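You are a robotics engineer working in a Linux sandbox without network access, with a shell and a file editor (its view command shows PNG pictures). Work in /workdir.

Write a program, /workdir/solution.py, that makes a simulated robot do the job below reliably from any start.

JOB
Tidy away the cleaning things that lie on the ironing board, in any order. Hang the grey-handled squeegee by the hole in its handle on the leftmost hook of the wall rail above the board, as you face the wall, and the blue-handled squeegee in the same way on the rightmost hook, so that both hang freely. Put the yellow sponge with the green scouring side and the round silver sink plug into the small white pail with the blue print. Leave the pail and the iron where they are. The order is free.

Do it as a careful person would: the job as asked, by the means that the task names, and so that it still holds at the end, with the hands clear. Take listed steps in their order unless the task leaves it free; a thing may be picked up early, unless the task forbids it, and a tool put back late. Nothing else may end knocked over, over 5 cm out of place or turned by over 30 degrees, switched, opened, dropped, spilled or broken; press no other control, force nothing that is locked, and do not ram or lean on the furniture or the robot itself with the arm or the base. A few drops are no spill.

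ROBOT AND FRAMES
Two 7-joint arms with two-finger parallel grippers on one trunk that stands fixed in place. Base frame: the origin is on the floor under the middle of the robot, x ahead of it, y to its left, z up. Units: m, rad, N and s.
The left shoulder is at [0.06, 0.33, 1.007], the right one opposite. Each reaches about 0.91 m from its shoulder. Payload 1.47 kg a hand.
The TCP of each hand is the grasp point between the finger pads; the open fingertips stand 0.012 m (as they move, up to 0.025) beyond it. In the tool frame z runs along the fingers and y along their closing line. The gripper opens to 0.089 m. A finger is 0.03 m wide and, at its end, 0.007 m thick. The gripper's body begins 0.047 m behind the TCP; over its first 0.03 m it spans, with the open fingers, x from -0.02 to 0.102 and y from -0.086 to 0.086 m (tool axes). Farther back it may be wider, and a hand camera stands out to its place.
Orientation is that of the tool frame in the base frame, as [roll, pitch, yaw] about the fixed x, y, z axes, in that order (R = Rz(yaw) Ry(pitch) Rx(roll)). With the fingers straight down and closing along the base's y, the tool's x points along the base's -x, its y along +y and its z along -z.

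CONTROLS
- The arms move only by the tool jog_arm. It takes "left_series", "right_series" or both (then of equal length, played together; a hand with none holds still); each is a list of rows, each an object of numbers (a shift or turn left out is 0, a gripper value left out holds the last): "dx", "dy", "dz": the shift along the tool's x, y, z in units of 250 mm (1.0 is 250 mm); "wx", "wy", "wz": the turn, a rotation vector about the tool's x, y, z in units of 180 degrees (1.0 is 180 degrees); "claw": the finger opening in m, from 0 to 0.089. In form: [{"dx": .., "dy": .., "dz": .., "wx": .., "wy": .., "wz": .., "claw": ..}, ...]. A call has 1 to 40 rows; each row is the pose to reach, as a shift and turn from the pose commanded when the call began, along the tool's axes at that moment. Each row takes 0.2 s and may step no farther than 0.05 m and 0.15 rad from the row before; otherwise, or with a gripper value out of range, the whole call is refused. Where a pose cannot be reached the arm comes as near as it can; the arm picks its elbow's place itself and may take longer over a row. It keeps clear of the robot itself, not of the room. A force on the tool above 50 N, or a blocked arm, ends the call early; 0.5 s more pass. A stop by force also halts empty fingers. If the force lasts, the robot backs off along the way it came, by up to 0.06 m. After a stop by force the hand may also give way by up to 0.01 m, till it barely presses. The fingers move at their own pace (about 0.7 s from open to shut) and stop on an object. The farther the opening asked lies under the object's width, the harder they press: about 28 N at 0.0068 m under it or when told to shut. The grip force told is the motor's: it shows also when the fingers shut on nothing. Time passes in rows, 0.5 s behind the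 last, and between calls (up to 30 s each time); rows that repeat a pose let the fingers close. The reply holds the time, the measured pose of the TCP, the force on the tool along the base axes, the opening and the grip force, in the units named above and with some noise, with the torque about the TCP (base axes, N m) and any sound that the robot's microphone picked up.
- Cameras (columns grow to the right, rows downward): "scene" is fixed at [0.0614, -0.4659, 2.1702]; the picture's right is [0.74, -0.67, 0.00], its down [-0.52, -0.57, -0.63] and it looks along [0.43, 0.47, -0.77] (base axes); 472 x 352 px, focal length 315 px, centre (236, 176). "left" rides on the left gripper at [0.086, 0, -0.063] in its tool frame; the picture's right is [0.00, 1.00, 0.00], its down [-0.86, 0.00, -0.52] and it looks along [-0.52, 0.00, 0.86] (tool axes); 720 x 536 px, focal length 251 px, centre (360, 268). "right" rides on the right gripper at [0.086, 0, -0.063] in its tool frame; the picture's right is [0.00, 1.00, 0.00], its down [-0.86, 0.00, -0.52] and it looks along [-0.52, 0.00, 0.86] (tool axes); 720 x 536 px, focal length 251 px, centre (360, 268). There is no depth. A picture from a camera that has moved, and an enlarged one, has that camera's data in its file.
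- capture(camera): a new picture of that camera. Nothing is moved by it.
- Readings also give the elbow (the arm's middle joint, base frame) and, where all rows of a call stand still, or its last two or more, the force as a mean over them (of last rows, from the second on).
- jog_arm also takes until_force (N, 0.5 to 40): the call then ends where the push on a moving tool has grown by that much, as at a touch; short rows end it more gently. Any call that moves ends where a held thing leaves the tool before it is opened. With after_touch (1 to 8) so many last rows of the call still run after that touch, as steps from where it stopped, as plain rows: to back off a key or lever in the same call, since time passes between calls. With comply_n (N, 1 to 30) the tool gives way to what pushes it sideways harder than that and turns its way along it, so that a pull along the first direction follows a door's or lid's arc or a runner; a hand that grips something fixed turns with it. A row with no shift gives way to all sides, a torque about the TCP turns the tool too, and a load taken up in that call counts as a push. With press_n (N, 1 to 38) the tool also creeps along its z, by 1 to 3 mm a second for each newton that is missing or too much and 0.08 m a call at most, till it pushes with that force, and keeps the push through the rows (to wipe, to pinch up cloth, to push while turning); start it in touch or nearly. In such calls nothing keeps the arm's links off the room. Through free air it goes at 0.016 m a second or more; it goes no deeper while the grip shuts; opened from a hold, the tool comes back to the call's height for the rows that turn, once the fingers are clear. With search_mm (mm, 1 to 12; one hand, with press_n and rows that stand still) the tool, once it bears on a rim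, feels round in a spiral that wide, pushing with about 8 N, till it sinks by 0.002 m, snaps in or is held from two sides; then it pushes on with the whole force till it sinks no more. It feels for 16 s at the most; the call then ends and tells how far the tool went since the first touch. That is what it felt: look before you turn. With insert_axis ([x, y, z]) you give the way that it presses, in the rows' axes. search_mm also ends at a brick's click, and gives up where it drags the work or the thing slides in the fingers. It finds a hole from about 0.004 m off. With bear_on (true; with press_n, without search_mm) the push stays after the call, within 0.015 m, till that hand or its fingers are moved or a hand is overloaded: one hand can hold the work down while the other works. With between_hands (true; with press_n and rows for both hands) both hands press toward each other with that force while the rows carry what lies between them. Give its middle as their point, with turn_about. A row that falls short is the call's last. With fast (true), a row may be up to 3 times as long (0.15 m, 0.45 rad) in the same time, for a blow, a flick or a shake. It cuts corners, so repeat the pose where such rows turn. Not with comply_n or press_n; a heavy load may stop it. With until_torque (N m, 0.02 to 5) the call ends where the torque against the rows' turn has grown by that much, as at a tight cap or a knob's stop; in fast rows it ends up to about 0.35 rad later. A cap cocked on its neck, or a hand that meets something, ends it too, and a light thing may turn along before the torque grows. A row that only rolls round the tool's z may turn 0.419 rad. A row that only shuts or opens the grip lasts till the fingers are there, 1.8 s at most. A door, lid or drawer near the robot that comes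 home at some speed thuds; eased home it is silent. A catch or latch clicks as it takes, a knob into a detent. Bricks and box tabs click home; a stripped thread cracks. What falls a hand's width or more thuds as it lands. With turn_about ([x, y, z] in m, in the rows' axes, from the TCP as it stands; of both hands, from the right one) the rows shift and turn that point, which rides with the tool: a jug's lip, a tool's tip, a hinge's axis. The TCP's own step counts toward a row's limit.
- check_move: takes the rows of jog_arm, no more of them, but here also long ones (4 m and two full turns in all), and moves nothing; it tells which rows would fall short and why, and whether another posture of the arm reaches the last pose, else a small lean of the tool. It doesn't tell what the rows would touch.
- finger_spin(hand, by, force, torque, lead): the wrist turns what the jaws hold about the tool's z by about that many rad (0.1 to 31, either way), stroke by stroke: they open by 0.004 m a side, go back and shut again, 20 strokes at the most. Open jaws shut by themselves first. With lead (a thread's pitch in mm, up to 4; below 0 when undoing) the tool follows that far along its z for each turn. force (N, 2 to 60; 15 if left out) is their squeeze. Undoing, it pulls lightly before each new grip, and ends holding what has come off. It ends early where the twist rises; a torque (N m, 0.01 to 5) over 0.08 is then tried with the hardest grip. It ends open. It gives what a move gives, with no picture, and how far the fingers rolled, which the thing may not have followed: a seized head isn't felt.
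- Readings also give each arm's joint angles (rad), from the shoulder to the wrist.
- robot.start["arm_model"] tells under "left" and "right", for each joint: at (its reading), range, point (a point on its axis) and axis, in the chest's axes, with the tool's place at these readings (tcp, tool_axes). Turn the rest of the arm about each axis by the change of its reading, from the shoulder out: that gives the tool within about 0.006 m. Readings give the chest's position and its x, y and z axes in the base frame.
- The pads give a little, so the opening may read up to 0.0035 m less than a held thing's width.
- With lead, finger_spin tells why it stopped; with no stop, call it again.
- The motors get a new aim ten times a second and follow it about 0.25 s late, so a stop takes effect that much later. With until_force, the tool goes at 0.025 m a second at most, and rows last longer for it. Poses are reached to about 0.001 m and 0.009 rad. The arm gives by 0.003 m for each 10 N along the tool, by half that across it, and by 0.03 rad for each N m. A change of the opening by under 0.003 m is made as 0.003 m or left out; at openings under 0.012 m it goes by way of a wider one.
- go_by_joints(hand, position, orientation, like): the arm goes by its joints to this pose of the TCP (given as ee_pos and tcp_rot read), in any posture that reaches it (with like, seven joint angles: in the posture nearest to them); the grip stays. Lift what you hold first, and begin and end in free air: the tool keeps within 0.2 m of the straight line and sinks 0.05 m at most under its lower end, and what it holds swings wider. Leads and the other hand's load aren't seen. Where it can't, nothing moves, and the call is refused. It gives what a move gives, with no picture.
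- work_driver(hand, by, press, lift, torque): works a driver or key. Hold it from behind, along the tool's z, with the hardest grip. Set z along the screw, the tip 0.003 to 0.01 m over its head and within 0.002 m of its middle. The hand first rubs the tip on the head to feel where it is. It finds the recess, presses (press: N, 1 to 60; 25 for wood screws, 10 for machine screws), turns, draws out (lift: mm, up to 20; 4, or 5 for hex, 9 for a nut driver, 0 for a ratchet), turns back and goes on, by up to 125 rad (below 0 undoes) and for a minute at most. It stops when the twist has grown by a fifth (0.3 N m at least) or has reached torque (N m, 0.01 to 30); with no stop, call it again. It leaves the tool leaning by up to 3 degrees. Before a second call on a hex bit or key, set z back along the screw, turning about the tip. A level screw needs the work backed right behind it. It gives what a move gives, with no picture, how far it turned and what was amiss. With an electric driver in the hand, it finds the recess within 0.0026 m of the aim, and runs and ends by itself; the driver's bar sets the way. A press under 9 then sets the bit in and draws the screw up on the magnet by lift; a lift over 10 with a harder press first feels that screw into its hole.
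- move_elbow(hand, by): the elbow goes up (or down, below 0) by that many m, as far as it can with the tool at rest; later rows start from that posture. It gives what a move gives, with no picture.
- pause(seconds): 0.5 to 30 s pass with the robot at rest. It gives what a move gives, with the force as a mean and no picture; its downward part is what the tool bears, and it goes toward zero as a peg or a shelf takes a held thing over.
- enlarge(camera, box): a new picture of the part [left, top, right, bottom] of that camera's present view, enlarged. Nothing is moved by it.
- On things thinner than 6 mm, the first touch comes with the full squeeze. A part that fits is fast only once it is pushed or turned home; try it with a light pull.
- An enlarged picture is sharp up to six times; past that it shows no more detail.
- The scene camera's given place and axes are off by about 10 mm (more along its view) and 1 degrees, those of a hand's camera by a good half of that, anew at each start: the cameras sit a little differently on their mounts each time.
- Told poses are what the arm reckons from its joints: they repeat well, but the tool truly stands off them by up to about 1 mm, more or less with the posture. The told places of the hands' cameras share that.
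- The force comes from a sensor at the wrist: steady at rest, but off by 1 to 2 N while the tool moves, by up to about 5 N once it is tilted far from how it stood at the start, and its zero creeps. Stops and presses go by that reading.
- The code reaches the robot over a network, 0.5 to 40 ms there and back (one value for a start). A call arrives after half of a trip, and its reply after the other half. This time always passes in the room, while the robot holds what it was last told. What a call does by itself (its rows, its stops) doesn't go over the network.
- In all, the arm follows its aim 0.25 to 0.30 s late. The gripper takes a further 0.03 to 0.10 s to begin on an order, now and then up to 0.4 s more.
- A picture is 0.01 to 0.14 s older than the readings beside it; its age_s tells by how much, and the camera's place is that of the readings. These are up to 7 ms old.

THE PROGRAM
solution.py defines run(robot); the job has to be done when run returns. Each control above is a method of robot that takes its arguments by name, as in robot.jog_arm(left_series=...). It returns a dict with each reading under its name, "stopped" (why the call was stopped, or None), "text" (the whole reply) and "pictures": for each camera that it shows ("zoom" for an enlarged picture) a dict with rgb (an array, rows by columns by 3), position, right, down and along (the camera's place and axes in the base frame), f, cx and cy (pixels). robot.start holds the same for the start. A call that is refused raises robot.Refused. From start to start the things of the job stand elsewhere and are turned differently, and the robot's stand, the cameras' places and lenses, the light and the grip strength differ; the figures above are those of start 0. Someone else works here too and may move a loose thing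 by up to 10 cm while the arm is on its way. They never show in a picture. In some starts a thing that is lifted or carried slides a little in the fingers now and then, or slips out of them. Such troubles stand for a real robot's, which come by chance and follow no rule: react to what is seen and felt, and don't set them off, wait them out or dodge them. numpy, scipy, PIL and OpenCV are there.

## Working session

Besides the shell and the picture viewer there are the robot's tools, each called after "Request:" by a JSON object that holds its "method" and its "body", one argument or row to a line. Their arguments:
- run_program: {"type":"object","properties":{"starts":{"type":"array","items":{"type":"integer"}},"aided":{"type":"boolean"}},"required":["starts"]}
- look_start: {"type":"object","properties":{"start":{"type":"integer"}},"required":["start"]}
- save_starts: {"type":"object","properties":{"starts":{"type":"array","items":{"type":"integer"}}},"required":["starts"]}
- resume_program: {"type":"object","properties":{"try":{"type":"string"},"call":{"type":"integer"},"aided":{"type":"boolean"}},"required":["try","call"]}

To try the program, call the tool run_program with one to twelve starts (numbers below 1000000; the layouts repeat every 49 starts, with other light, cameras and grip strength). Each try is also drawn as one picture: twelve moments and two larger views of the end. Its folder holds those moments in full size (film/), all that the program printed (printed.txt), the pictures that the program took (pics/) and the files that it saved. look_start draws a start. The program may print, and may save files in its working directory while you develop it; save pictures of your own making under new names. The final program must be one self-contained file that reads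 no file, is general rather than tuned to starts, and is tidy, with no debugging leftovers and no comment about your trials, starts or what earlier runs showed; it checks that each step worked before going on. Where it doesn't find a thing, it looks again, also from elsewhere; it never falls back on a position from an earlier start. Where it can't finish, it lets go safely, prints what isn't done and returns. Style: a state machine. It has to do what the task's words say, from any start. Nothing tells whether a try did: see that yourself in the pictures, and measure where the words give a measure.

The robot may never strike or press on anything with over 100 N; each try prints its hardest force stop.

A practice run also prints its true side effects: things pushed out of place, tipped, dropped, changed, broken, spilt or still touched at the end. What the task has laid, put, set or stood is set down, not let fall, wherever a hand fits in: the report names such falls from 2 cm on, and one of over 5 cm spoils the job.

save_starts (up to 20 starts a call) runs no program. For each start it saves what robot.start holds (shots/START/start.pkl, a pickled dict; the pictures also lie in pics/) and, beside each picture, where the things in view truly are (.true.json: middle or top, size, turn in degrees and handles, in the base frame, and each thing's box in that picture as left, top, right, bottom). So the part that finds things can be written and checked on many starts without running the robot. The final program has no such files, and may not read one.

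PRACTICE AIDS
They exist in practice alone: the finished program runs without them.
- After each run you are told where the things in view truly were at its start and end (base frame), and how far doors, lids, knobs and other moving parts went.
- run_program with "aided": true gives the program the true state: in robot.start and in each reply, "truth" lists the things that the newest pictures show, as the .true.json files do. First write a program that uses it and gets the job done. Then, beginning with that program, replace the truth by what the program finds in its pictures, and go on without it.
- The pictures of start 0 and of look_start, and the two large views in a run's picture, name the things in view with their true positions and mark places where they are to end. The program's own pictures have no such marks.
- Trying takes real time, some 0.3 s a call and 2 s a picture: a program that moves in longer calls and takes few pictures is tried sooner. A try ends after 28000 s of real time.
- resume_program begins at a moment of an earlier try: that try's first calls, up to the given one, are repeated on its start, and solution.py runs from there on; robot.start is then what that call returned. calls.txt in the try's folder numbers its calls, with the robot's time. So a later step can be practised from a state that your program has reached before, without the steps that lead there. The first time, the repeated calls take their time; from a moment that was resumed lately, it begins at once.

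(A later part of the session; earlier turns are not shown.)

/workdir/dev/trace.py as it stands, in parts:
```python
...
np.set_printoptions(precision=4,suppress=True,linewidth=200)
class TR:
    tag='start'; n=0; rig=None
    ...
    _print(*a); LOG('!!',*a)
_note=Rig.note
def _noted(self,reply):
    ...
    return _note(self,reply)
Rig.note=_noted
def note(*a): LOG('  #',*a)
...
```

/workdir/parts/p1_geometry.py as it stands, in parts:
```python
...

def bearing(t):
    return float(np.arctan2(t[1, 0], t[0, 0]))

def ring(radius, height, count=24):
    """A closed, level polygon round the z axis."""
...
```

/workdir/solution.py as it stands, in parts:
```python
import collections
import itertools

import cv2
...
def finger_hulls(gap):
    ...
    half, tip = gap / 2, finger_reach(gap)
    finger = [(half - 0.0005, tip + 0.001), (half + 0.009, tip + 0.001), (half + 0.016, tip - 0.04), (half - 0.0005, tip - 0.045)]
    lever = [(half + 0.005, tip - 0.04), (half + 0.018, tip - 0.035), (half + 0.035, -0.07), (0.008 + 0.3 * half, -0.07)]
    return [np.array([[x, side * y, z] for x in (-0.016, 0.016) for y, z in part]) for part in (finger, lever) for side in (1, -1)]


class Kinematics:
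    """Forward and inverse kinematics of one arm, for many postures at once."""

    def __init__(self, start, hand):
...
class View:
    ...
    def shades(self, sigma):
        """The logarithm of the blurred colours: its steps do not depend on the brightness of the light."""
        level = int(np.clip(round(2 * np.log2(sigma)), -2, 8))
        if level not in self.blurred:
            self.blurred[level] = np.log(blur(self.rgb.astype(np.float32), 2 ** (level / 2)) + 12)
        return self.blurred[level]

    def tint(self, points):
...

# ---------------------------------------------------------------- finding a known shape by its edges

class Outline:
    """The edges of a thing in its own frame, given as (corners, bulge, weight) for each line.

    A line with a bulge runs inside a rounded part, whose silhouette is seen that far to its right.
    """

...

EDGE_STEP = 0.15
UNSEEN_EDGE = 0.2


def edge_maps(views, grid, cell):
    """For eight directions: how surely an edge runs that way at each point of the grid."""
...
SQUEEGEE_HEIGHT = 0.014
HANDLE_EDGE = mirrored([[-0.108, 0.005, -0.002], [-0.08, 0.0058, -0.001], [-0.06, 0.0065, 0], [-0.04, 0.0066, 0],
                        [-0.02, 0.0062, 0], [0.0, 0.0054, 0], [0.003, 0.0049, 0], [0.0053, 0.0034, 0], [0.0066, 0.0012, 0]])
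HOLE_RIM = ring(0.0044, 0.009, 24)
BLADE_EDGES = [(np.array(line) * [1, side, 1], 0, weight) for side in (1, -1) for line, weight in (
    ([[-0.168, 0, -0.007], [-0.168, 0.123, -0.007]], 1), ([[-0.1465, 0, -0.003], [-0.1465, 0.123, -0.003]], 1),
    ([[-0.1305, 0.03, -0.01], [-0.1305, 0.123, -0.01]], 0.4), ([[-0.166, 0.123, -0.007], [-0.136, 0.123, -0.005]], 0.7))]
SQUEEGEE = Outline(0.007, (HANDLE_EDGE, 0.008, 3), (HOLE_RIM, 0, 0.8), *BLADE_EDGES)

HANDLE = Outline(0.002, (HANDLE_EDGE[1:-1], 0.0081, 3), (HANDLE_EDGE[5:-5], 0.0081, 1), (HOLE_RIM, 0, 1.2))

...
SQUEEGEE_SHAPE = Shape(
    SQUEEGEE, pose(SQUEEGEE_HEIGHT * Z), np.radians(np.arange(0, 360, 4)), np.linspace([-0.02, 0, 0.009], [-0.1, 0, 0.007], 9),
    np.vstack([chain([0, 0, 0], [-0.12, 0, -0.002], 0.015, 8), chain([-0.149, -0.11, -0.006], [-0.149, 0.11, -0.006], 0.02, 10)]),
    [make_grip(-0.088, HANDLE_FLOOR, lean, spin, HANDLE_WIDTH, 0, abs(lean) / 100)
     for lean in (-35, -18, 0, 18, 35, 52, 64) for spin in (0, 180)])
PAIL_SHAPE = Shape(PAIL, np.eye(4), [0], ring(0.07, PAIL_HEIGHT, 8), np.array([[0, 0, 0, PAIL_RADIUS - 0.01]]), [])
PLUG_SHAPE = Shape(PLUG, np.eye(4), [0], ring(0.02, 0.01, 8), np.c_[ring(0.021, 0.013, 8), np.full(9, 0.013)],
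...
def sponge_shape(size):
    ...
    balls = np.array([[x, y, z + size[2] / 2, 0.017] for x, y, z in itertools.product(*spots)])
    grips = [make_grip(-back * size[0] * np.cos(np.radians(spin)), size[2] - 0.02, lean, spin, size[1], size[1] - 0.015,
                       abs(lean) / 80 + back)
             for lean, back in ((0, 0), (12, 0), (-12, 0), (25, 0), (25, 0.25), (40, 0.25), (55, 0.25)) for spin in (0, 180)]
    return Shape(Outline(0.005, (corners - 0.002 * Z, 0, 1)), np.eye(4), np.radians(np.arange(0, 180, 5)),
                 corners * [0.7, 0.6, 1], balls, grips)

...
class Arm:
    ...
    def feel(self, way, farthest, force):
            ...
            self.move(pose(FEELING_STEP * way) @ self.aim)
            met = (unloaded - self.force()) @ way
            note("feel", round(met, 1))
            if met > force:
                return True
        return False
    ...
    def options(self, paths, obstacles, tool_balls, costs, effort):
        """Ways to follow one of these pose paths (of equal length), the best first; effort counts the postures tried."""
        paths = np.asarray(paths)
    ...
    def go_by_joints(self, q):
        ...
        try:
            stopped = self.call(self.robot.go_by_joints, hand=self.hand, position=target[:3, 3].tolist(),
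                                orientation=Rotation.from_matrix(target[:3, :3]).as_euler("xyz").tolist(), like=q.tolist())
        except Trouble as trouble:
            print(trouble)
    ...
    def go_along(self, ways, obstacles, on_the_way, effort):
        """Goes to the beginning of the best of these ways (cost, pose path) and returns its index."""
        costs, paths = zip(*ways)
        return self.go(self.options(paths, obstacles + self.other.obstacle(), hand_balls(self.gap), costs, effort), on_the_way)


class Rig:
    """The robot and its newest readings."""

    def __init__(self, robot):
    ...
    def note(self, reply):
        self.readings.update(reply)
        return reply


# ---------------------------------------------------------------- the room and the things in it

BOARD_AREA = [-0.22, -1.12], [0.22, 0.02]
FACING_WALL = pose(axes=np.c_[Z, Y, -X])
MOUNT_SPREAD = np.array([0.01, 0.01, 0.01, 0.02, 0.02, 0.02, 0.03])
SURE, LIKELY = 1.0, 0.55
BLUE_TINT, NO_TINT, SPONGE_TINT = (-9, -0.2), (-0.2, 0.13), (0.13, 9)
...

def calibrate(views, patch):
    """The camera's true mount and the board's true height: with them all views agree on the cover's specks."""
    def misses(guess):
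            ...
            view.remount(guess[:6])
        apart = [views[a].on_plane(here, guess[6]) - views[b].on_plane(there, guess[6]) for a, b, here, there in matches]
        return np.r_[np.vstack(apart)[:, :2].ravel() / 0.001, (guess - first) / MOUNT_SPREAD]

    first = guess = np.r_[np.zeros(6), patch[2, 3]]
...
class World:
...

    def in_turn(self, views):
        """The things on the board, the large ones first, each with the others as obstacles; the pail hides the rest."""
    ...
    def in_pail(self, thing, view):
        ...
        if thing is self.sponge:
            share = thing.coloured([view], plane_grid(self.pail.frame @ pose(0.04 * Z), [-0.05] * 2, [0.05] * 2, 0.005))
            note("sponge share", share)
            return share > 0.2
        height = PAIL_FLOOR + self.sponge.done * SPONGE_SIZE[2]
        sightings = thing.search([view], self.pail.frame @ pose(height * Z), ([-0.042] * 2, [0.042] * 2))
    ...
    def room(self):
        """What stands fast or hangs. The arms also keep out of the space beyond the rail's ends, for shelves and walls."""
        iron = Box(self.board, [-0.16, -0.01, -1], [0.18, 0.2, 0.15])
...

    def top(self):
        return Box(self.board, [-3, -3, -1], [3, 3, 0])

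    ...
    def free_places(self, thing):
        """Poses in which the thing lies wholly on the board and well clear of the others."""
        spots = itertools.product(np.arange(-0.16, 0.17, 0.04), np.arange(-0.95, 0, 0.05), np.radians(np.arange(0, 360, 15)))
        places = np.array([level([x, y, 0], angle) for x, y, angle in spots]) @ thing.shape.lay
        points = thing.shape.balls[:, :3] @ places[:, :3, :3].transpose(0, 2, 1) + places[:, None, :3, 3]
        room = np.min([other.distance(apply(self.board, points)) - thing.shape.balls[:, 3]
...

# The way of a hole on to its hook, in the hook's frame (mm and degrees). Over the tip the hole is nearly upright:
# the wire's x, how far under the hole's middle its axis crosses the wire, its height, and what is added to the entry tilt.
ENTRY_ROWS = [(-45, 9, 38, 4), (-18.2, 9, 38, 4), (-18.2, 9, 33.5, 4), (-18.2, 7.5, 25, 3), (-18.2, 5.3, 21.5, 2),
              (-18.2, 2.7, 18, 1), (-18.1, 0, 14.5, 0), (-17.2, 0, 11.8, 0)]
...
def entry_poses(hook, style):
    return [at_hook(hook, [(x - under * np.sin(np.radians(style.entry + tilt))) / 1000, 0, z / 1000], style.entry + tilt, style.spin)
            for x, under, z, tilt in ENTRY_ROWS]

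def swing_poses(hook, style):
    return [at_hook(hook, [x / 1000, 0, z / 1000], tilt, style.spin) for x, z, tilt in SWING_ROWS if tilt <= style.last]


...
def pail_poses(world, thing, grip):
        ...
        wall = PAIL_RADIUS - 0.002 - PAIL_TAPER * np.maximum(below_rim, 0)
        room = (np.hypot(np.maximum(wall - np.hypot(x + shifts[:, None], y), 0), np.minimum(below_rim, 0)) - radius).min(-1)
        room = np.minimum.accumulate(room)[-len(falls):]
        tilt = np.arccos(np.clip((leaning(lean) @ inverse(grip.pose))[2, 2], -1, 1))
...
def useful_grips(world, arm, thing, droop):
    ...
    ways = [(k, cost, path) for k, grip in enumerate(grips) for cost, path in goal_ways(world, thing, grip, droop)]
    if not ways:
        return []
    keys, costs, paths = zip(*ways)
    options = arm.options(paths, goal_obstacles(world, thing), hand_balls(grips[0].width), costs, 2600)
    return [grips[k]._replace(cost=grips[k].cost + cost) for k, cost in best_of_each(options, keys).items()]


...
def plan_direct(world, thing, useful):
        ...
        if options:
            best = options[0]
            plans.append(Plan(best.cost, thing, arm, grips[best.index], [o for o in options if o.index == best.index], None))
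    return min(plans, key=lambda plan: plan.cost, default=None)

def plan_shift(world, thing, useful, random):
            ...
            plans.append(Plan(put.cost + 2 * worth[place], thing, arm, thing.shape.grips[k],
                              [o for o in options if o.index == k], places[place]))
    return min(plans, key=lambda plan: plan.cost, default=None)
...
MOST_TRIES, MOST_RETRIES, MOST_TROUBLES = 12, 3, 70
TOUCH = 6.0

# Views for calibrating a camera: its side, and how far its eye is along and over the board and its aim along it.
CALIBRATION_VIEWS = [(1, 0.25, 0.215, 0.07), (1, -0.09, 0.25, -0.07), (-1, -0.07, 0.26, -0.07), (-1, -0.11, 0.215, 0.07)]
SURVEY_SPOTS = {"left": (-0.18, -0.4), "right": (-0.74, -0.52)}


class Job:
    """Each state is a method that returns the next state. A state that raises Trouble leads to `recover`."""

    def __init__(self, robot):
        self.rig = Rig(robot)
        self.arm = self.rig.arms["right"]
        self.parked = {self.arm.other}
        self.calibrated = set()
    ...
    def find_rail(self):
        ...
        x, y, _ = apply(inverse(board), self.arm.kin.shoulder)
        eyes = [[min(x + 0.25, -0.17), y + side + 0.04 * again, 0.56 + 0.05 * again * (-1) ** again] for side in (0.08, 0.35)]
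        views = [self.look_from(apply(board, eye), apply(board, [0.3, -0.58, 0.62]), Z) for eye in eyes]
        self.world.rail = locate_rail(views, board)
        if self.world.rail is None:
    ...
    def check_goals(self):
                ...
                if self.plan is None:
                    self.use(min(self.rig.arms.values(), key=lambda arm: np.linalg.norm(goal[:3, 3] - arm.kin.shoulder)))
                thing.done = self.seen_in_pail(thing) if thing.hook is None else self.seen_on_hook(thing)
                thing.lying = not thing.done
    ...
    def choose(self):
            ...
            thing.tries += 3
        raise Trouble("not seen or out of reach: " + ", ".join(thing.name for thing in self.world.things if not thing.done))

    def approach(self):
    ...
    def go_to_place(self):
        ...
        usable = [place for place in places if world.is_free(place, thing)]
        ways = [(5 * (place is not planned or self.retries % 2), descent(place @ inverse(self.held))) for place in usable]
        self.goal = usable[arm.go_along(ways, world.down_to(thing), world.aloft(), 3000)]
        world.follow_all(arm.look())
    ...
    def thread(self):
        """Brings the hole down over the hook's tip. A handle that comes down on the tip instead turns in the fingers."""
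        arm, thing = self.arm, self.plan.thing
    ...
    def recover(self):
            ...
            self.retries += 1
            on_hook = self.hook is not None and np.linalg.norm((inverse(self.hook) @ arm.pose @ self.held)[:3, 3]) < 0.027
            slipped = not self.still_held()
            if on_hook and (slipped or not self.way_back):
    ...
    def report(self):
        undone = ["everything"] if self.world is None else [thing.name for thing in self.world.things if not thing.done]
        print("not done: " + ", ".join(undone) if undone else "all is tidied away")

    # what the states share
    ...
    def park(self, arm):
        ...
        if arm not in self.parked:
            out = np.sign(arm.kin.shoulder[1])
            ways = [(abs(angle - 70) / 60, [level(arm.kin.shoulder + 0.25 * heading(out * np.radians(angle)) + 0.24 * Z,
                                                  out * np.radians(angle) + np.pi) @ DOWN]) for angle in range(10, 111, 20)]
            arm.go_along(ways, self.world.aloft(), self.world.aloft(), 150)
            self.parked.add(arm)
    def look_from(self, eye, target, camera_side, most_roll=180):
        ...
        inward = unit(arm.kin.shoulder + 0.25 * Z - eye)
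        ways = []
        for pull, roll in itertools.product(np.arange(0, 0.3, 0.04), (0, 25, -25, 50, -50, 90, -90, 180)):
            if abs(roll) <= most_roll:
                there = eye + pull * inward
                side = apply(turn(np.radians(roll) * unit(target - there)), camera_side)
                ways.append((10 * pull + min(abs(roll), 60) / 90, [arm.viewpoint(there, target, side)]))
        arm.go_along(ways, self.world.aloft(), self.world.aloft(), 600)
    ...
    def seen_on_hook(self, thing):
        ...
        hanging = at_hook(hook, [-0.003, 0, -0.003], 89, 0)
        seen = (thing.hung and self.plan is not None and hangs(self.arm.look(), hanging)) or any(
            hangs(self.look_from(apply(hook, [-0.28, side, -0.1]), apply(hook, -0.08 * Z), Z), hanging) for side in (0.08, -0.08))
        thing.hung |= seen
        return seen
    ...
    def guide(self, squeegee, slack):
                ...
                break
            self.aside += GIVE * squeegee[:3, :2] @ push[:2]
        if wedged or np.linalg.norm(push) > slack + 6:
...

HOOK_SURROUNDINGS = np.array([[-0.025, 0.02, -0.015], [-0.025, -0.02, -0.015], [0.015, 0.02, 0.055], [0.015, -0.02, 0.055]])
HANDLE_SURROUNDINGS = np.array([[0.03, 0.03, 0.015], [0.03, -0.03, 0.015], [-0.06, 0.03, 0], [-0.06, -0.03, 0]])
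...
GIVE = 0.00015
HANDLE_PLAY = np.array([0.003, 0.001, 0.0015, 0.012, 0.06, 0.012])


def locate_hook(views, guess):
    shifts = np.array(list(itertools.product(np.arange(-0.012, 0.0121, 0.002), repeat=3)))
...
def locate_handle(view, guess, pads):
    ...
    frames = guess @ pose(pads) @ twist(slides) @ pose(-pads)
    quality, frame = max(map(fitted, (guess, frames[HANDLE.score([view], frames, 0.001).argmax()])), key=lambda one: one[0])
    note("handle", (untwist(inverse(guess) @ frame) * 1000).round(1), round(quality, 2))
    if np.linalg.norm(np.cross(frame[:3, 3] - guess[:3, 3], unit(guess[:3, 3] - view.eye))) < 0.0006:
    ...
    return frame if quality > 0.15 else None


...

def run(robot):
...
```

```bash
cd /workdir && cp -r parts parts_037 && cat > /tmp/e1.py <<'EOF'
import sys; sys.path.insert(0,'dev')
from ed import Ed
Ed('p1').rep('''import collections
import itertools
''','''"""Tidies an ironing board: two squeegees go on the outer hooks of the wall rail, a sponge and a plug into the pail.

The hand cameras are calibrated on the board's cover. The rail and the things are then found by fitting their outlines
to the pictures' edges, and every move is planned against a model of the arms and the room. A squeegee is threaded on
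its hook by sight and by feel. `Job`, at the end of the file, is the state machine that ties the steps together.
"""

import collections
import itertools
''')
Ed('p2').cut('    finger = [(half - 0.0005','\n\nclass Kinematics','''    finger = [(half - 0.0005, tip + 0.001), (half + 0.009, tip + 0.001),
              (half + 0.016, tip - 0.04), (half - 0.0005, tip - 0.045)]
    lever = [(half + 0.005, tip - 0.04), (half + 0.018, tip - 0.035),
             (half + 0.035, -0.07), (0.008 + 0.3 * half, -0.07)]
    return [np.array([[x, side * y, z] for x in (-0.016, 0.016) for y, z in part])
            for part in (finger, lever) for side in (1, -1)]
''')
Ed('p3').rep('''        level = int(np.clip(round(2 * np.log2(sigma)), -2, 8))
        if level not in self.blurred:
            self.blurred[level] = np.log(blur(self.rgb.astype(np.float32), 2 ** (level / 2)) + 12)
        return self.blurred[level]
''','''        grade = int(np.clip(round(2 * np.log2(sigma)), -2, 8))
        if grade not in self.blurred:
            self.blurred[grade] = np.log(blur(self.rgb.astype(np.float32), 2 ** (grade / 2)) + 12)
        return self.blurred[grade]
''')
Ed('p4').rep('''EDGE_STEP = 0.15
UNSEEN_EDGE = 0.2


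''','').rep('''by its edges

class Outline''','''by its edges

EDGE_STEP = 0.15
UNSEEN_EDGE = 0.2


class Outline''')
e=Ed('p5')
e.cut('HANDLE_EDGE = mirrored','HOLE_RIM =','''HANDLE_EDGE = mirrored([[-0.108, 0.005, -0.002], [-0.08, 0.0058, -0.001], [-0.06, 0.0065, 0],
                        [-0.04, 0.0066, 0], [-0.02, 0.0062, 0], [0.0, 0.0054, 0],
                        [0.003, 0.0049, 0], [0.0053, 0.0034, 0], [0.0066, 0.0012, 0]])
''')
e.cut('    ([[-0.168, 0, -0.007]','SQUEEGEE = Outline','''    ([[-0.168, 0, -0.007], [-0.168, 0.123, -0.007]], 1),
    ([[-0.1465, 0, -0.003], [-0.1465, 0.123, -0.003]], 1),
    ([[-0.1305, 0.03, -0.01], [-0.1305, 0.123, -0.01]], 0.4),
    ([[-0.166, 0.123, -0.007], [-0.136, 0.123, -0.005]], 0.7))]
''')
e.rep('''*BLADE_EDGES)

HANDLE =''','''*BLADE_EDGES)
HANDLE =''')
e.cut('    SQUEEGEE, pose(SQUEEGEE_HEIGHT * Z)','    [make_grip(-0.088','''    SQUEEGEE, pose(SQUEEGEE_HEIGHT * Z), np.radians(np.arange(0, 360, 4)),
    np.linspace([-0.02, 0, 0.009], [-0.1, 0, 0.007], 9),
    np.vstack([chain([0, 0, 0], [-0.12, 0, -0.002], 0.015, 8),
               chain([-0.149, -0.11, -0.006], [-0.149, 0.11, -0.006], 0.02, 10)]),
''')
e.cut('    grips = [make_grip(-back','    return Shape(Outline(0.005','''    grips = [make_grip(-back * size[0] * np.cos(np.radians(spin)), size[2] - 0.02, lean, spin,
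                       size[1], size[1] - 0.015, abs(lean) / 80 + back)
             for lean, back in ((0, 0), (12, 0), (-12, 0), (25, 0), (25, 0.25), (40, 0.25), (55, 0.25))
             for spin in (0, 180)]
''')
e=Ed('p6')
e.rep('''"""Ways to follow one of these pose paths (of equal length), the best first; effort counts the postures tried."""''',
 '''"""Ways to follow one of these equally long pose paths, the best first; effort counts the postures tried."""''')
e.cut('''        try:
            stopped = self.call(self.robot.go_by_joints''','        except Trouble as trouble','''        angles = Rotation.from_matrix(target[:3, :3]).as_euler("xyz")
        try:
            stopped = self.call(self.robot.go_by_joints, hand=self.hand, position=target[:3, 3].tolist(),
                                orientation=angles.tolist(), like=q.tolist())
''')
e.cut('''        costs, paths = zip(*ways)
        return self.go(''','\n\nclass Rig','''        if not ways:
            raise Trouble(f"the {self.hand} hand has nowhere to go")
        costs, paths = zip(*ways)
        options = self.options(paths, obstacles + self.other.obstacle(), hand_balls(self.gap), costs, effort)
        return self.go(options, on_the_way)
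''')
e.rep('''            met = (unloaded - self.force()) @ way
            note("feel", round(met, 1))
            if met > force:
''','''            if (unloaded - self.force()) @ way > force:
''')
e=Ed('p7')
e.rep('''        apart = [views[a].on_plane(here, guess[6]) - views[b].on_plane(there, guess[6]) for a, b, here, there in matches]
''','''        apart = [views[a].on_plane(here, guess[6]) - views[b].on_plane(there, guess[6])
                 for a, b, here, there in matches]
''')
e.cut('''        """What stands fast or hangs.''','\n    def top(','''        """What stands fast or hangs, and the space beyond the rail's ends, where shelves and walls may be."""
        iron = Box(self.board, [-0.16, -0.01, -1], [0.18, 0.2, 0.15])
        behind = Box(np.eye(4), [-2, -2, 0], [-0.35, 2, 3])
        if self.rail is None:
            unknown = [Box(self.board, low, FAR) for low in ([0.2, -3, -1], [0.11, -3, 0.62], [-0.12, -0.18, 0.3])]
            return [iron, behind, self.side_wall(self.board, -BOARD_ALONG[-1]), *unknown]
        wall = Box(self.rail, [WALL_BEHIND_HOOK, -3, -2], FAR)
        hooks = Box(self.rail, [-0.018, -RAIL_LENGTH - 0.06, -0.005], [1, 0.06, 0.08])
        shelves = [Box(self.rail, low, FAR) for low in ([-0.25, 0.33, -0.24], [-0.12, 0.36, -0.38])]
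        hanging = [Box(self.hook(thing), [-0.035 if thing.done else -0.18, -0.135, -0.18], [1, 0.135, 0])
                   for thing in self.things if thing.hung]
        return [iron, behind, self.side_wall(self.rail, -RAIL_LENGTH - 0.42), wall, hooks, *shelves, *hanging]
''')
e.rep('''FACING_WALL = pose''','''FAR = [2, 3, 2]
FACING_WALL = pose''')
e.rep('''        spots = itertools.product(np.arange(-0.16, 0.17, 0.04), np.arange(-0.95, 0, 0.05), np.radians(np.arange(0, 360, 15)))
        places = np.array([level([x, y, 0], angle) for x, y, angle in spots]) @ thing.shape.lay
''','''        spots = itertools.product(np.arange(-0.16, 0.17, 0.04), np.arange(-0.95, 0, 0.05), range(0, 360, 15))
        places = np.array([level([x, y, 0], np.radians(angle)) for x, y, angle in spots]) @ thing.shape.lay
''')
e.rep('''            share = thing.coloured([view], plane_grid(self.pail.frame @ pose(0.04 * Z), [-0.05] * 2, [0.05] * 2, 0.005))
            note("sponge share", share)
            return share > 0.2
''','''            inside = plane_grid(self.pail.frame @ pose(0.04 * Z), [-0.05] * 2, [0.05] * 2, 0.005)
            note("sponge share", thing.coloured([view], inside))
            return thing.coloured([view], inside) > 0.2
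''')
e=Ed('p8')
e.cut('# The way of a hole on','ENTRY_ROWS =','''# The way of a hole on to its hook, in the hook's frame (mm and degrees). Over the tip the hole is nearly upright:
# the wire's x, how far under the hole's middle its axis crosses the wire, its height, and its tilt over the style's.
''')
e.cut('    return [at_hook(hook, [(x - under','\n\ndef swing_poses','''    rows = [(x, under, z, style.entry + tilt) for x, under, z, tilt in ENTRY_ROWS]
    return [at_hook(hook, [(x - under * np.sin(np.radians(tilt))) / 1000, 0, z / 1000], tilt, style.spin)
            for x, under, z, tilt in rows]
''')
e.rep('''        room = (np.hypot(np.maximum(wall - np.hypot(x + shifts[:, None], y), 0), np.minimum(below_rim, 0)) - radius).min(-1)
''','''        to_wall = np.maximum(wall - np.hypot(x + shifts[:, None], y), 0)
        room = (np.hypot(to_wall, np.minimum(below_rim, 0)) - radius).min(-1)
''')
e.rep('''            best = options[0]
            plans.append(Plan(best.cost, thing, arm, grips[best.index], [o for o in options if o.index == best.index], None))
''','''            cost, k, _ = options[0]
            plans.append(Plan(cost, thing, arm, grips[k], [one for one in options if one.index == k], None))
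''').rep('[o for o in options if o.index == k], places','[one for one in options if one.index == k], places')
e=Ed('p9')
e.rep('''CALIBRATION_VIEWS = [(1, 0.25, 0.215, 0.07), (1, -0.09, 0.25, -0.07), (-1,''','''CALIBRATION_VIEWS = [(1, 0.25, 0.215, 0.07), (1, -0.09, 0.25, -0.07),
                     (-1,''')
e.rep('''        eyes = [[min(x + 0.25, -0.17), y + side + 0.04 * again, 0.56 + 0.05 * again * (-1) ** again] for side in (0.08, 0.35)]
''','''        eyes = [[min(x + 0.25, -0.17), y + side + 0.04 * again, 0.56 + 0.05 * again * (-1) ** again]
                for side in (0.08, 0.35)]
''')
e.rep('''                    self.use(min(self.rig.arms.values(), key=lambda arm: np.linalg.norm(goal[:3, 3] - arm.kin.shoulder)))
''','''                    self.use(self.rig.nearest_arm(goal[:3, 3]))
''')
Ed('p6').rep('''        self.readings.update(reply)
        return reply
''','''        self.readings.update(reply)
        return reply

    def nearest_arm(self, point):
        return min(self.arms.values(), key=lambda arm: np.linalg.norm(point - arm.kin.shoulder))
''')
e.rep('''", ".join(thing.name for thing in self.world.things if not thing.done))
''','''world.undone())
''')
e.rep('''        undone = ["everything"] if self.world is None else [thing.name for thing in self.world.things if not thing.done]
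        print("not done: " + ", ".join(undone) if undone else "all is tidied away")
''','''        undone = "everything" if self.world is None else self.world.undone()
        print("not done: " + undone if undone else "all is tidied away")
''')
Ed('p7').rep('''    def in_turn(self, views):''','''    def undone(self):
        return ", ".join(thing.name for thing in self.things if not thing.done)

    def in_turn(self, views):''')
e.rep('''self.retries % 2), descent(place @ inverse(self.held))) for place in usable]''','''self.retries % 2), descent(place @ inverse(self.held)))
                for place in usable]''')
e.rep('''"""Brings the hole down over the hook's tip. A handle that comes down on the tip instead turns in the fingers."""''','''"""Brings the hole down over the hook's tip. A handle that meets the tip instead turns in the fingers."""''')
e.rep('''            on_hook = self.hook is not None and np.linalg.norm((inverse(self.hook) @ arm.pose @ self.held)[:3, 3]) < 0.027
''','''            hole = (arm.pose @ self.held)[:3, 3]
            on_hook = self.hook is not None and np.linalg.norm(hole - self.hook[:3, 3]) < 0.027
''')
e.cut('''            out = np.sign(arm.kin.shoulder[1])''','''            arm.go_along(ways, self.world.aloft(), self.world.aloft(), 150)''','''            ways = []
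            for degrees in range(10, 111, 20):
                angle = np.sign(arm.kin.shoulder[1]) * np.radians(degrees)
                spot = arm.kin.shoulder + 0.25 * heading(angle) + 0.24 * Z
                ways.append((abs(degrees - 70) / 60, [level(spot, angle + np.pi) @ DOWN]))
''')
e.cut('''        seen = (thing.hung and self.plan''','        thing.hung |= seen','''        views = (self.look_from(apply(hook, [-0.28, side, -0.1]), apply(hook, -0.08 * Z), Z) for side in (0.08, -0.08))
        just_hung = thing.hung and self.plan is not None
        seen = (just_hung and hangs(self.arm.look(), hanging)) or any(hangs(view, hanging) for view in views)
''')
s=e.s
i=s.index('def locate_hook('); j=s.index('def run(robot)')
funcs=s[i:j]
e.cut('HOOK_SURROUNDINGS = np','def run(robot)','')
funcs=funcs.replace('''    quality, frame = max(map(fitted, (guess, frames[HANDLE.score([view], frames, 0.001).argmax()])), key=lambda one: one[0])
''','''    slid = frames[HANDLE.score([view], frames, 0.001).argmax()]
    quality, frame = max(fitted(guess), fitted(slid), key=lambda one: one[0])
''').replace('''    if np.linalg.norm(np.cross(frame[:3, 3] - guess[:3, 3], unit(guess[:3, 3] - view.eye))) < 0.0006:
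        frame = guess @ twist(0.4 * untwist(inverse(guess) @ frame))  # It has not moved: average its uncertain distance.
''','''    if np.linalg.norm(np.cross(frame[:3, 3] - guess[:3, 3], unit(guess[:3, 3] - view.eye))) < 0.0006:
        # It has not moved in the picture, so its uncertain distance is averaged with the one known.
        frame = guess @ twist(0.4 * untwist(inverse(guess) @ frame))
''')
Ed('p7').rep('def calibrate(views, patch):',funcs+'def calibrate(views, patch):').rep('''SURE, LIKELY =''','''HANDLE_PLAY = np.array([0.003, 0.001, 0.0015, 0.012, 0.06, 0.012])
SURE, LIKELY =''')
e.rep('''TOUCH = 6.0
''','''TOUCH, LIGHT_PUSH = 6.0, 2.5
GIVE_PER_NEWTON = 0.00015
''').rep('self.aside += GIVE *','self.aside += GIVE_PER_NEWTON *').rep('''"right": (-0.74, -0.52)}
''','''"right": (-0.74, -0.52)}

# What the enlarged pictures have to hold, in the frames of the hook, the squeegee and the tool.
HOOK_SURROUNDINGS = mirrored([[-0.025, 0.02, -0.015], [0.015, 0.02, 0.055]])
HANDLE_SURROUNDINGS = mirrored([[0.03, 0.03, 0.015], [-0.06, 0.03, 0]])
BETWEEN_THE_PADS = plane_grid(pose(0.012 * Z), [-0.01, -0.012], [0.011, 0.013], 0.004).reshape(-1, 3)

# Where one threading after the other aims, in the hook's frame.
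THREADING_SEARCH = 0.0012 * np.array([0 * X, 0 * X, -Z, -X, 0 * X, Y, -Y, X])
''')
EOF
python /tmp/e1.py && cat > dev/final.sh <<'EOF'
#!/bin/bash
cd /workdir; cat parts/p[1-9]*.py | grep -v "^\s*note(\|^\s*TR\." > solution.py
awk 'length>120{print "LONG "NR": "$0}' solution.py
python - <<'PY'
import ast,re,builtins,symtable
src=open('solution.py').read(); tree=ast.parse(src)
top=symtable.symtable(src,'s','exec'); names={s.get_name() for s in top.get_symbols() if s.is_assigned() or s.is_imported()}
def walk(t):
    for s in t.get_symbols():
        if s.is_global() and s.is_referenced() and s.get_name() not in names and not hasattr(builtins,s.get_name()): print('UNDEFINED',t.get_name(),s.get_name())
    for c in t.get_children(): walk(c)
walk(top)
for f in ast.walk(tree):
    if isinstance(f,ast.FunctionDef):
        st={n.id for n in ast.walk(f) if isinstance(n,ast.Name) and isinstance(n.ctx,ast.Store)}|{a.arg for a in f.args.args}
        ld={n.id for n in ast.walk(f) if isinstance(n,ast.Name) and isinstance(n.ctx,ast.Load)}
        if st-ld-{'_','self'}: print('unused local',f.name,st-ld-{'_','self'})
    if isinstance(f,(ast.FunctionDef,ast.ClassDef)) and len(re.findall(r'\b'+f.name+r'\b',src))<2: print('unused def',f.name)
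for n in names:
    if len(re.findall(r'\b'+n+r'\b',src))<2: print('unused global',n)
at=[n for n in ast.walk(tree) if isinstance(n,ast.Attribute)]
print('write-only attrs',{n.attr for n in at if isinstance(n.ctx,ast.Store)}-{n.attr for n in at if isinstance(n.ctx,ast.Load)})
exec(compile(src,'s','exec'),{}); print(len(src.split('\n')),'lines ok')
PY
EOF
bash dev/final.sh; grep -n "note\|TR\b" solution.py
```

```text
UNDEFINED top self
unused def bearing
unused local seek {'total'}
unused global bearing
write-only attrs set()
1902 lines ok
726:        picture = self.rig.note(self.robot.capture(camera=self.hand))["pictures"][self.hand]
737:        return self.view(self.rig.note(self.robot.enlarge(camera=self.hand, box=box))["pictures"]["zoom"])
762:            return self.rig.note(control(**arguments))["stopped"]
978:    def note(self, reply):
```

```bash
cd /workdir && python - <<'EOF'
import sys; sys.path.insert(0,'dev')
from ed import Ed
Ed('p1').cut('def bearing(t):','def ring(','')
Ed('/workdir/dev/trace.py').rep('class TR:','def bearing(t): return float(np.arctan2(t[1, 0], t[0, 0]))\nclass TR:').rep('_note=Rig.note','_note=Rig.take_in').rep('Rig.note=_noted','Rig.take_in=_noted')
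EOF
sed -i 's/rig\.note(/rig.take_in(/; s/def note(self, reply)/def take_in(self, reply)/' parts/p6_motion.py; grep -n "\.note" dev/*.py | head; bash dev/final.sh
```

```text
dev/_f.py:5:D.note=lambda *a: None
dev/fakejob.py:5:D.note=lambda *a: None
dev/t_h5.py:3:devlib.note=lambda *a:None
UNDEFINED top self
unused local seek {'total'}
write-only attrs set()
1898 lines ok
```

Request:
{"method": "run_program", "body": {
  "starts": [269,272]
}}

```text
start 269: the program ran to its end; ended at 607 s after 439 calls; force stops 0; side effects: none; picture: runs/038_start269/film.png
truly, at the start (base frame, m): plug middle [0.299, 0.006, 0.893], turned 17.0 degrees; yogurt pail middle [0.443, 0.1, 0.937], turned -90.0 degrees; squeegee middle [0.377, 0.354, 0.892], turned -33.0 degrees; left laundry hook rail hook top [0.64, 0.25, 1.555], turned -90.0 degrees; squeegee middle [0.403, -0.188, 0.892], turned 25.0 degrees; right laundry hook rail hook top [0.64, -0.25, 1.555], turned -90.0 degrees; sponge middle [0.287, 0.121, 0.895], turned 26.0 degrees; pail handle middle [0.396, 0.1, 0.949], turned to -0.0 degrees (shut 0.0, open 200.0); iron heat dial middle [0.388, 0.629, 0.939], turned to 0.0 degrees (shut 0.0, open 270.0)
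truly, at the end (base frame, m): plug middle [0.47, 0.115, 0.897], turned 76.0 degrees; yogurt pail middle [0.443, 0.1, 0.937], turned -90.0 degrees; squeegee middle [0.635, 0.25, 1.472], turned 89.0 degrees; left laundry hook rail hook top [0.64, 0.25, 1.555], turned -90.0 degrees; squeegee middle [0.635, -0.25, 1.472], turned 89.0 degrees; right laundry hook rail hook top [0.64, -0.25, 1.555], turned -90.0 degrees; sponge middle [0.432, 0.105, 0.913], turned -60.0 degrees; wool wash bottle middle [0.456, 0.707, 1.465], turned -117.0 degrees; cedar balls box middle [0.447, 0.818, 1.43], turned -93.0 degrees; iron middle [0.373, 0.629, 0.936], turned 0.0 degrees
truly, parts that move: pail handle turns from 0 (shut) to 200 (open) degrees: -0 at the start, -0 to -0 on the way, -0 at the end; iron heat dial turns from 0 (shut) to 270 (open) degrees: 0 at the start, 0 to 0 on the way, 0 at the end
all is tidied away

start 272: the program ran to its end; ended at 772 s after 565 calls; force stops 0; side effects: none; picture: runs/038_start272/film.png
truly, at the start (base frame, m): plug middle [0.324, -0.081, 0.893], turned 37.0 degrees; yogurt pail middle [0.526, -0.001, 0.937], turned -132.0 degrees; squeegee middle [0.534, 0.268, 0.892], turned -81.0 degrees; left laundry hook rail hook top [0.69, 0.25, 1.555], turned -90.0 degrees; squeegee middle [0.48, -0.297, 0.892], turned 20.0 degrees; right laundry hook rail hook top [0.69, -0.25, 1.555], turned -90.0 degrees; sponge middle [0.334, 0.077, 0.895], turned -5.0 degrees; iron heat dial middle [0.475, 0.49, 0.939], turned to 0.0 degrees (shut 0.0, open 270.0); iron middle [0.46, 0.49, 0.936], turned 0.0 degrees; pail handle middle [0.491, 0.031, 0.949], turned to -0.0 degrees (shut 0.0, open 200.0)
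truly, at the end (base frame, m): yogurt pail middle [0.526, -0.001, 0.937], turned -132.0 degrees; squeegee middle [0.685, 0.25, 1.472], turned 89.0 degrees; left laundry hook rail hook top [0.69, 0.25, 1.555], turned -90.0 degrees; squeegee middle [0.685, -0.25, 1.472], turned 89.0 degrees; right laundry hook rail hook top [0.69, -0.25, 1.555], turned -90.0 degrees; sponge middle [0.528, 0.001, 0.92], turned -90.0 degrees
truly, parts that move: iron heat dial turns from 0 (shut) to 270 (open) degrees: 0 at the start, 0 to 0 on the way, 0 at the end; pail handle turns from 0 (shut) to 200 (open) degrees: -0 at the start, -0 to -0 on the way, -0 at the end
align: the grey squeegee is not where it was
all is tidied away
```

View /workdir/runs/038_start272/film.png

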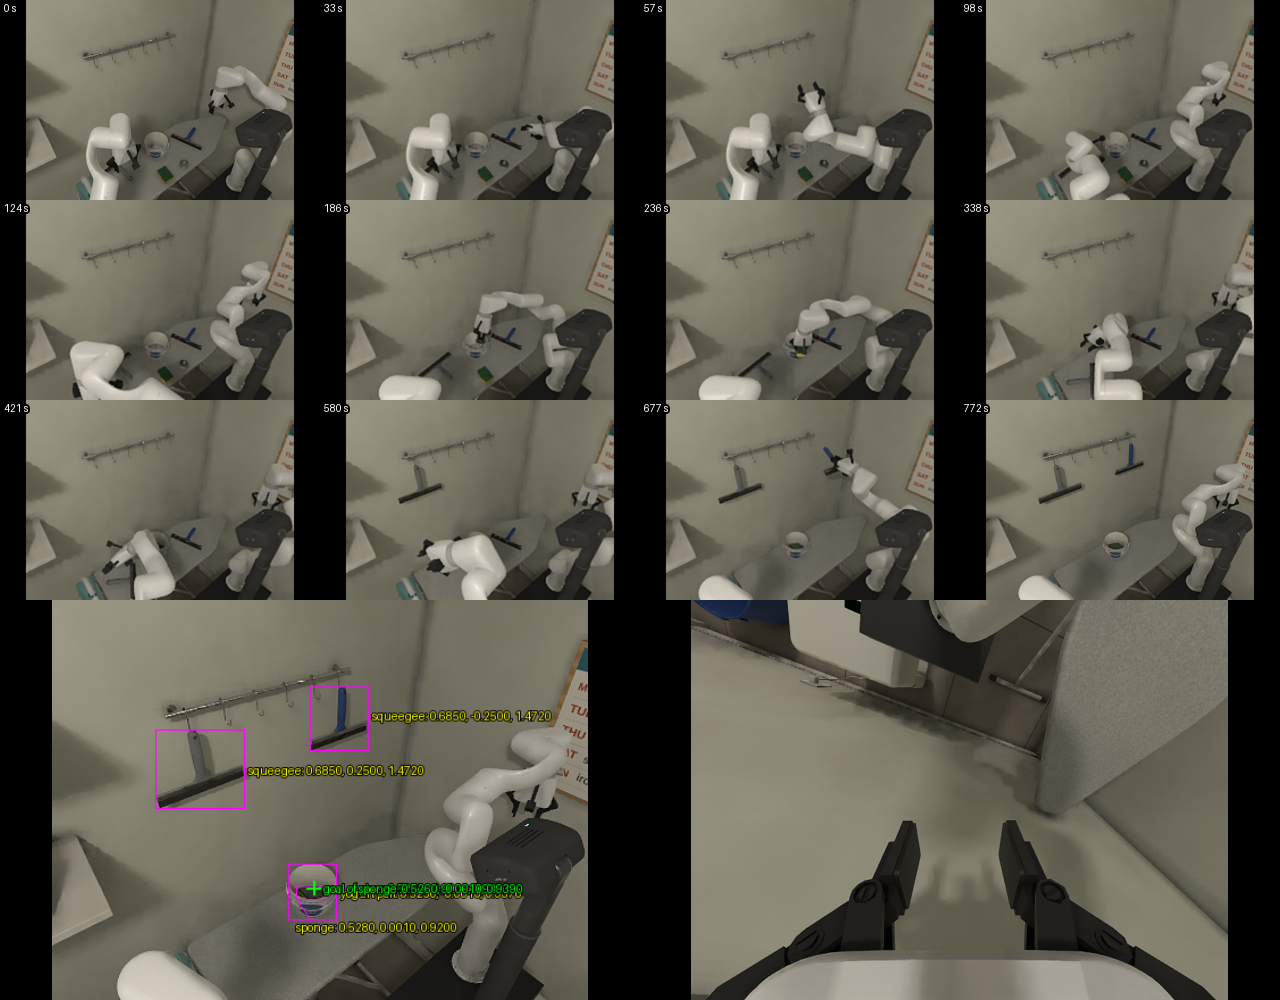

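```bash
cd /workdir && cp solution.py final_038.py; ls runs/038_start272/pics | tr '\n' ' ' | cut -c1-1500; head -c 1200 runs/038_start272/calls.txt
```

```text
000_left.json 000_left.png 000_right.json 000_right.png 000_scene.json 000_scene.png 006_right.json 006_right.png 011_right.json 011_right.png 022_right.json 022_right.png 034_right.json 034_right.png 038_right.json 038_right.png 052_right.json 052_right.png 069_left.json 069_left.png 075_left.json 075_left.png 086_left.json 086_left.png 089_left.json 089_left.png 102_left.json 102_left.png 106_left.json 106_left.png 118_right.json 118_right.png 129_right.json 129_right.png 137_right.json 137_right.png 142_right.json 142_right.png 147_right.json 147_right.png 157_right.json 157_right.png 169_right.json 169_right.png 173_right.json 173_right.png 178_right.json 178_right.png 182_right.json 182_right.png 192_right.json 192_right.png 203_right.json 203_right.png 219_left.json 219_left.png 223_left.json 223_left.png 227_left.json 227_left.png 235_left.json 235_left.png 243_left.json 243_left.png 252_left.json 252_left.png 256_left.json 256_left.png 260_left.json 260_left.png 267_left.json 267_left.png 277_left.json 277_left.png 286_right.json 286_right.png 290_right.json 290_right.png 302_left.json 302_left.png 306_left.json 306_left.png 310_left.json 310_left.png 316_zoom.json 316_zoom.png 326_zoom.json 326_zoom.png 329_zoom.json 329_zoom.png 332_zoom.json 332_zoom.png 334_zoom.json 334_zoom.png 337_zoom.json 337_zoom.png 340_zoom.json 340_zoom.png 350_zoom.json 350_zoom.png 354_zoom.json 354_zoom.png 358_zoom.json 358_zoom.png 362_zoom.json 362_zoom.png 366_zoom.json 366_zoom.pn
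1 2.5 s jog_arm
2 4.0 s go_by_joints
3 5.4 s jog_arm
4 6.4 s pause
5 6.4 s capture
6 8.2 s jog_arm
7 9.7 s go_by_joints
8 10.7 s pause
9 10.7 s capture
10 11.8 s jog_arm
11 13.3 s go_by_joints
12 14.3 s jog_arm
13 16.1 s go_by_joints
14 17.8 s jog_arm
15 19.7 s go_by_joints
16 20.8 s jog_arm
17 21.8 s pause
18 21.8 s capture
19 24.1 s jog_arm
20 25.3 s go_by_joints
21 26.2 s jog_arm
22 27.2 s jog_arm
23 28.5 s go_by_joints
24 29.6 s jog_arm
25 31.1 s go_by_joints
26 33.4 s jog_arm
27 34.4 s pause
28 34.4 s capture
29 39.8 s jog_arm
30 40.8 s pause
31 40.8 s capture
32 41.9 s jog_arm
33 43.0 s go_by_joints
34 44.0 s jog_arm
35 45.2 s go_by_joints
36 46.1 s jog_arm
37 47.2 s go_by_joints
38 48.5 s jog_arm
39 49.2 s jog_arm
40 50.3 s go_by_joints
41 51.2 s jog_arm
42 52.2 s pause
43 52.2 s capture
44 56.9 s jog_arm
45 58.1 s go_by_joints
46 59.8 s go_by_joints
47 68.5 s jog_arm
48 69.8 s jog_arm
49 71.6 s go_by_joints
50 72.7 s jog_arm
51 74.5 s go_by_joints
52 76.3 s go_by_joints
53 77.5 s jog_arm
54 79.0 s go_by_joints
55 80.0 s pause
56 80.0 s capture
57 81.7 s jog_arm
58 82.8 s go_by_joints
59 85.6 s jog_arm
60 86.6 s pause
61 86.6 s capture
62 88.0 s jog_arm
63 89.1 s go_by_joint
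```

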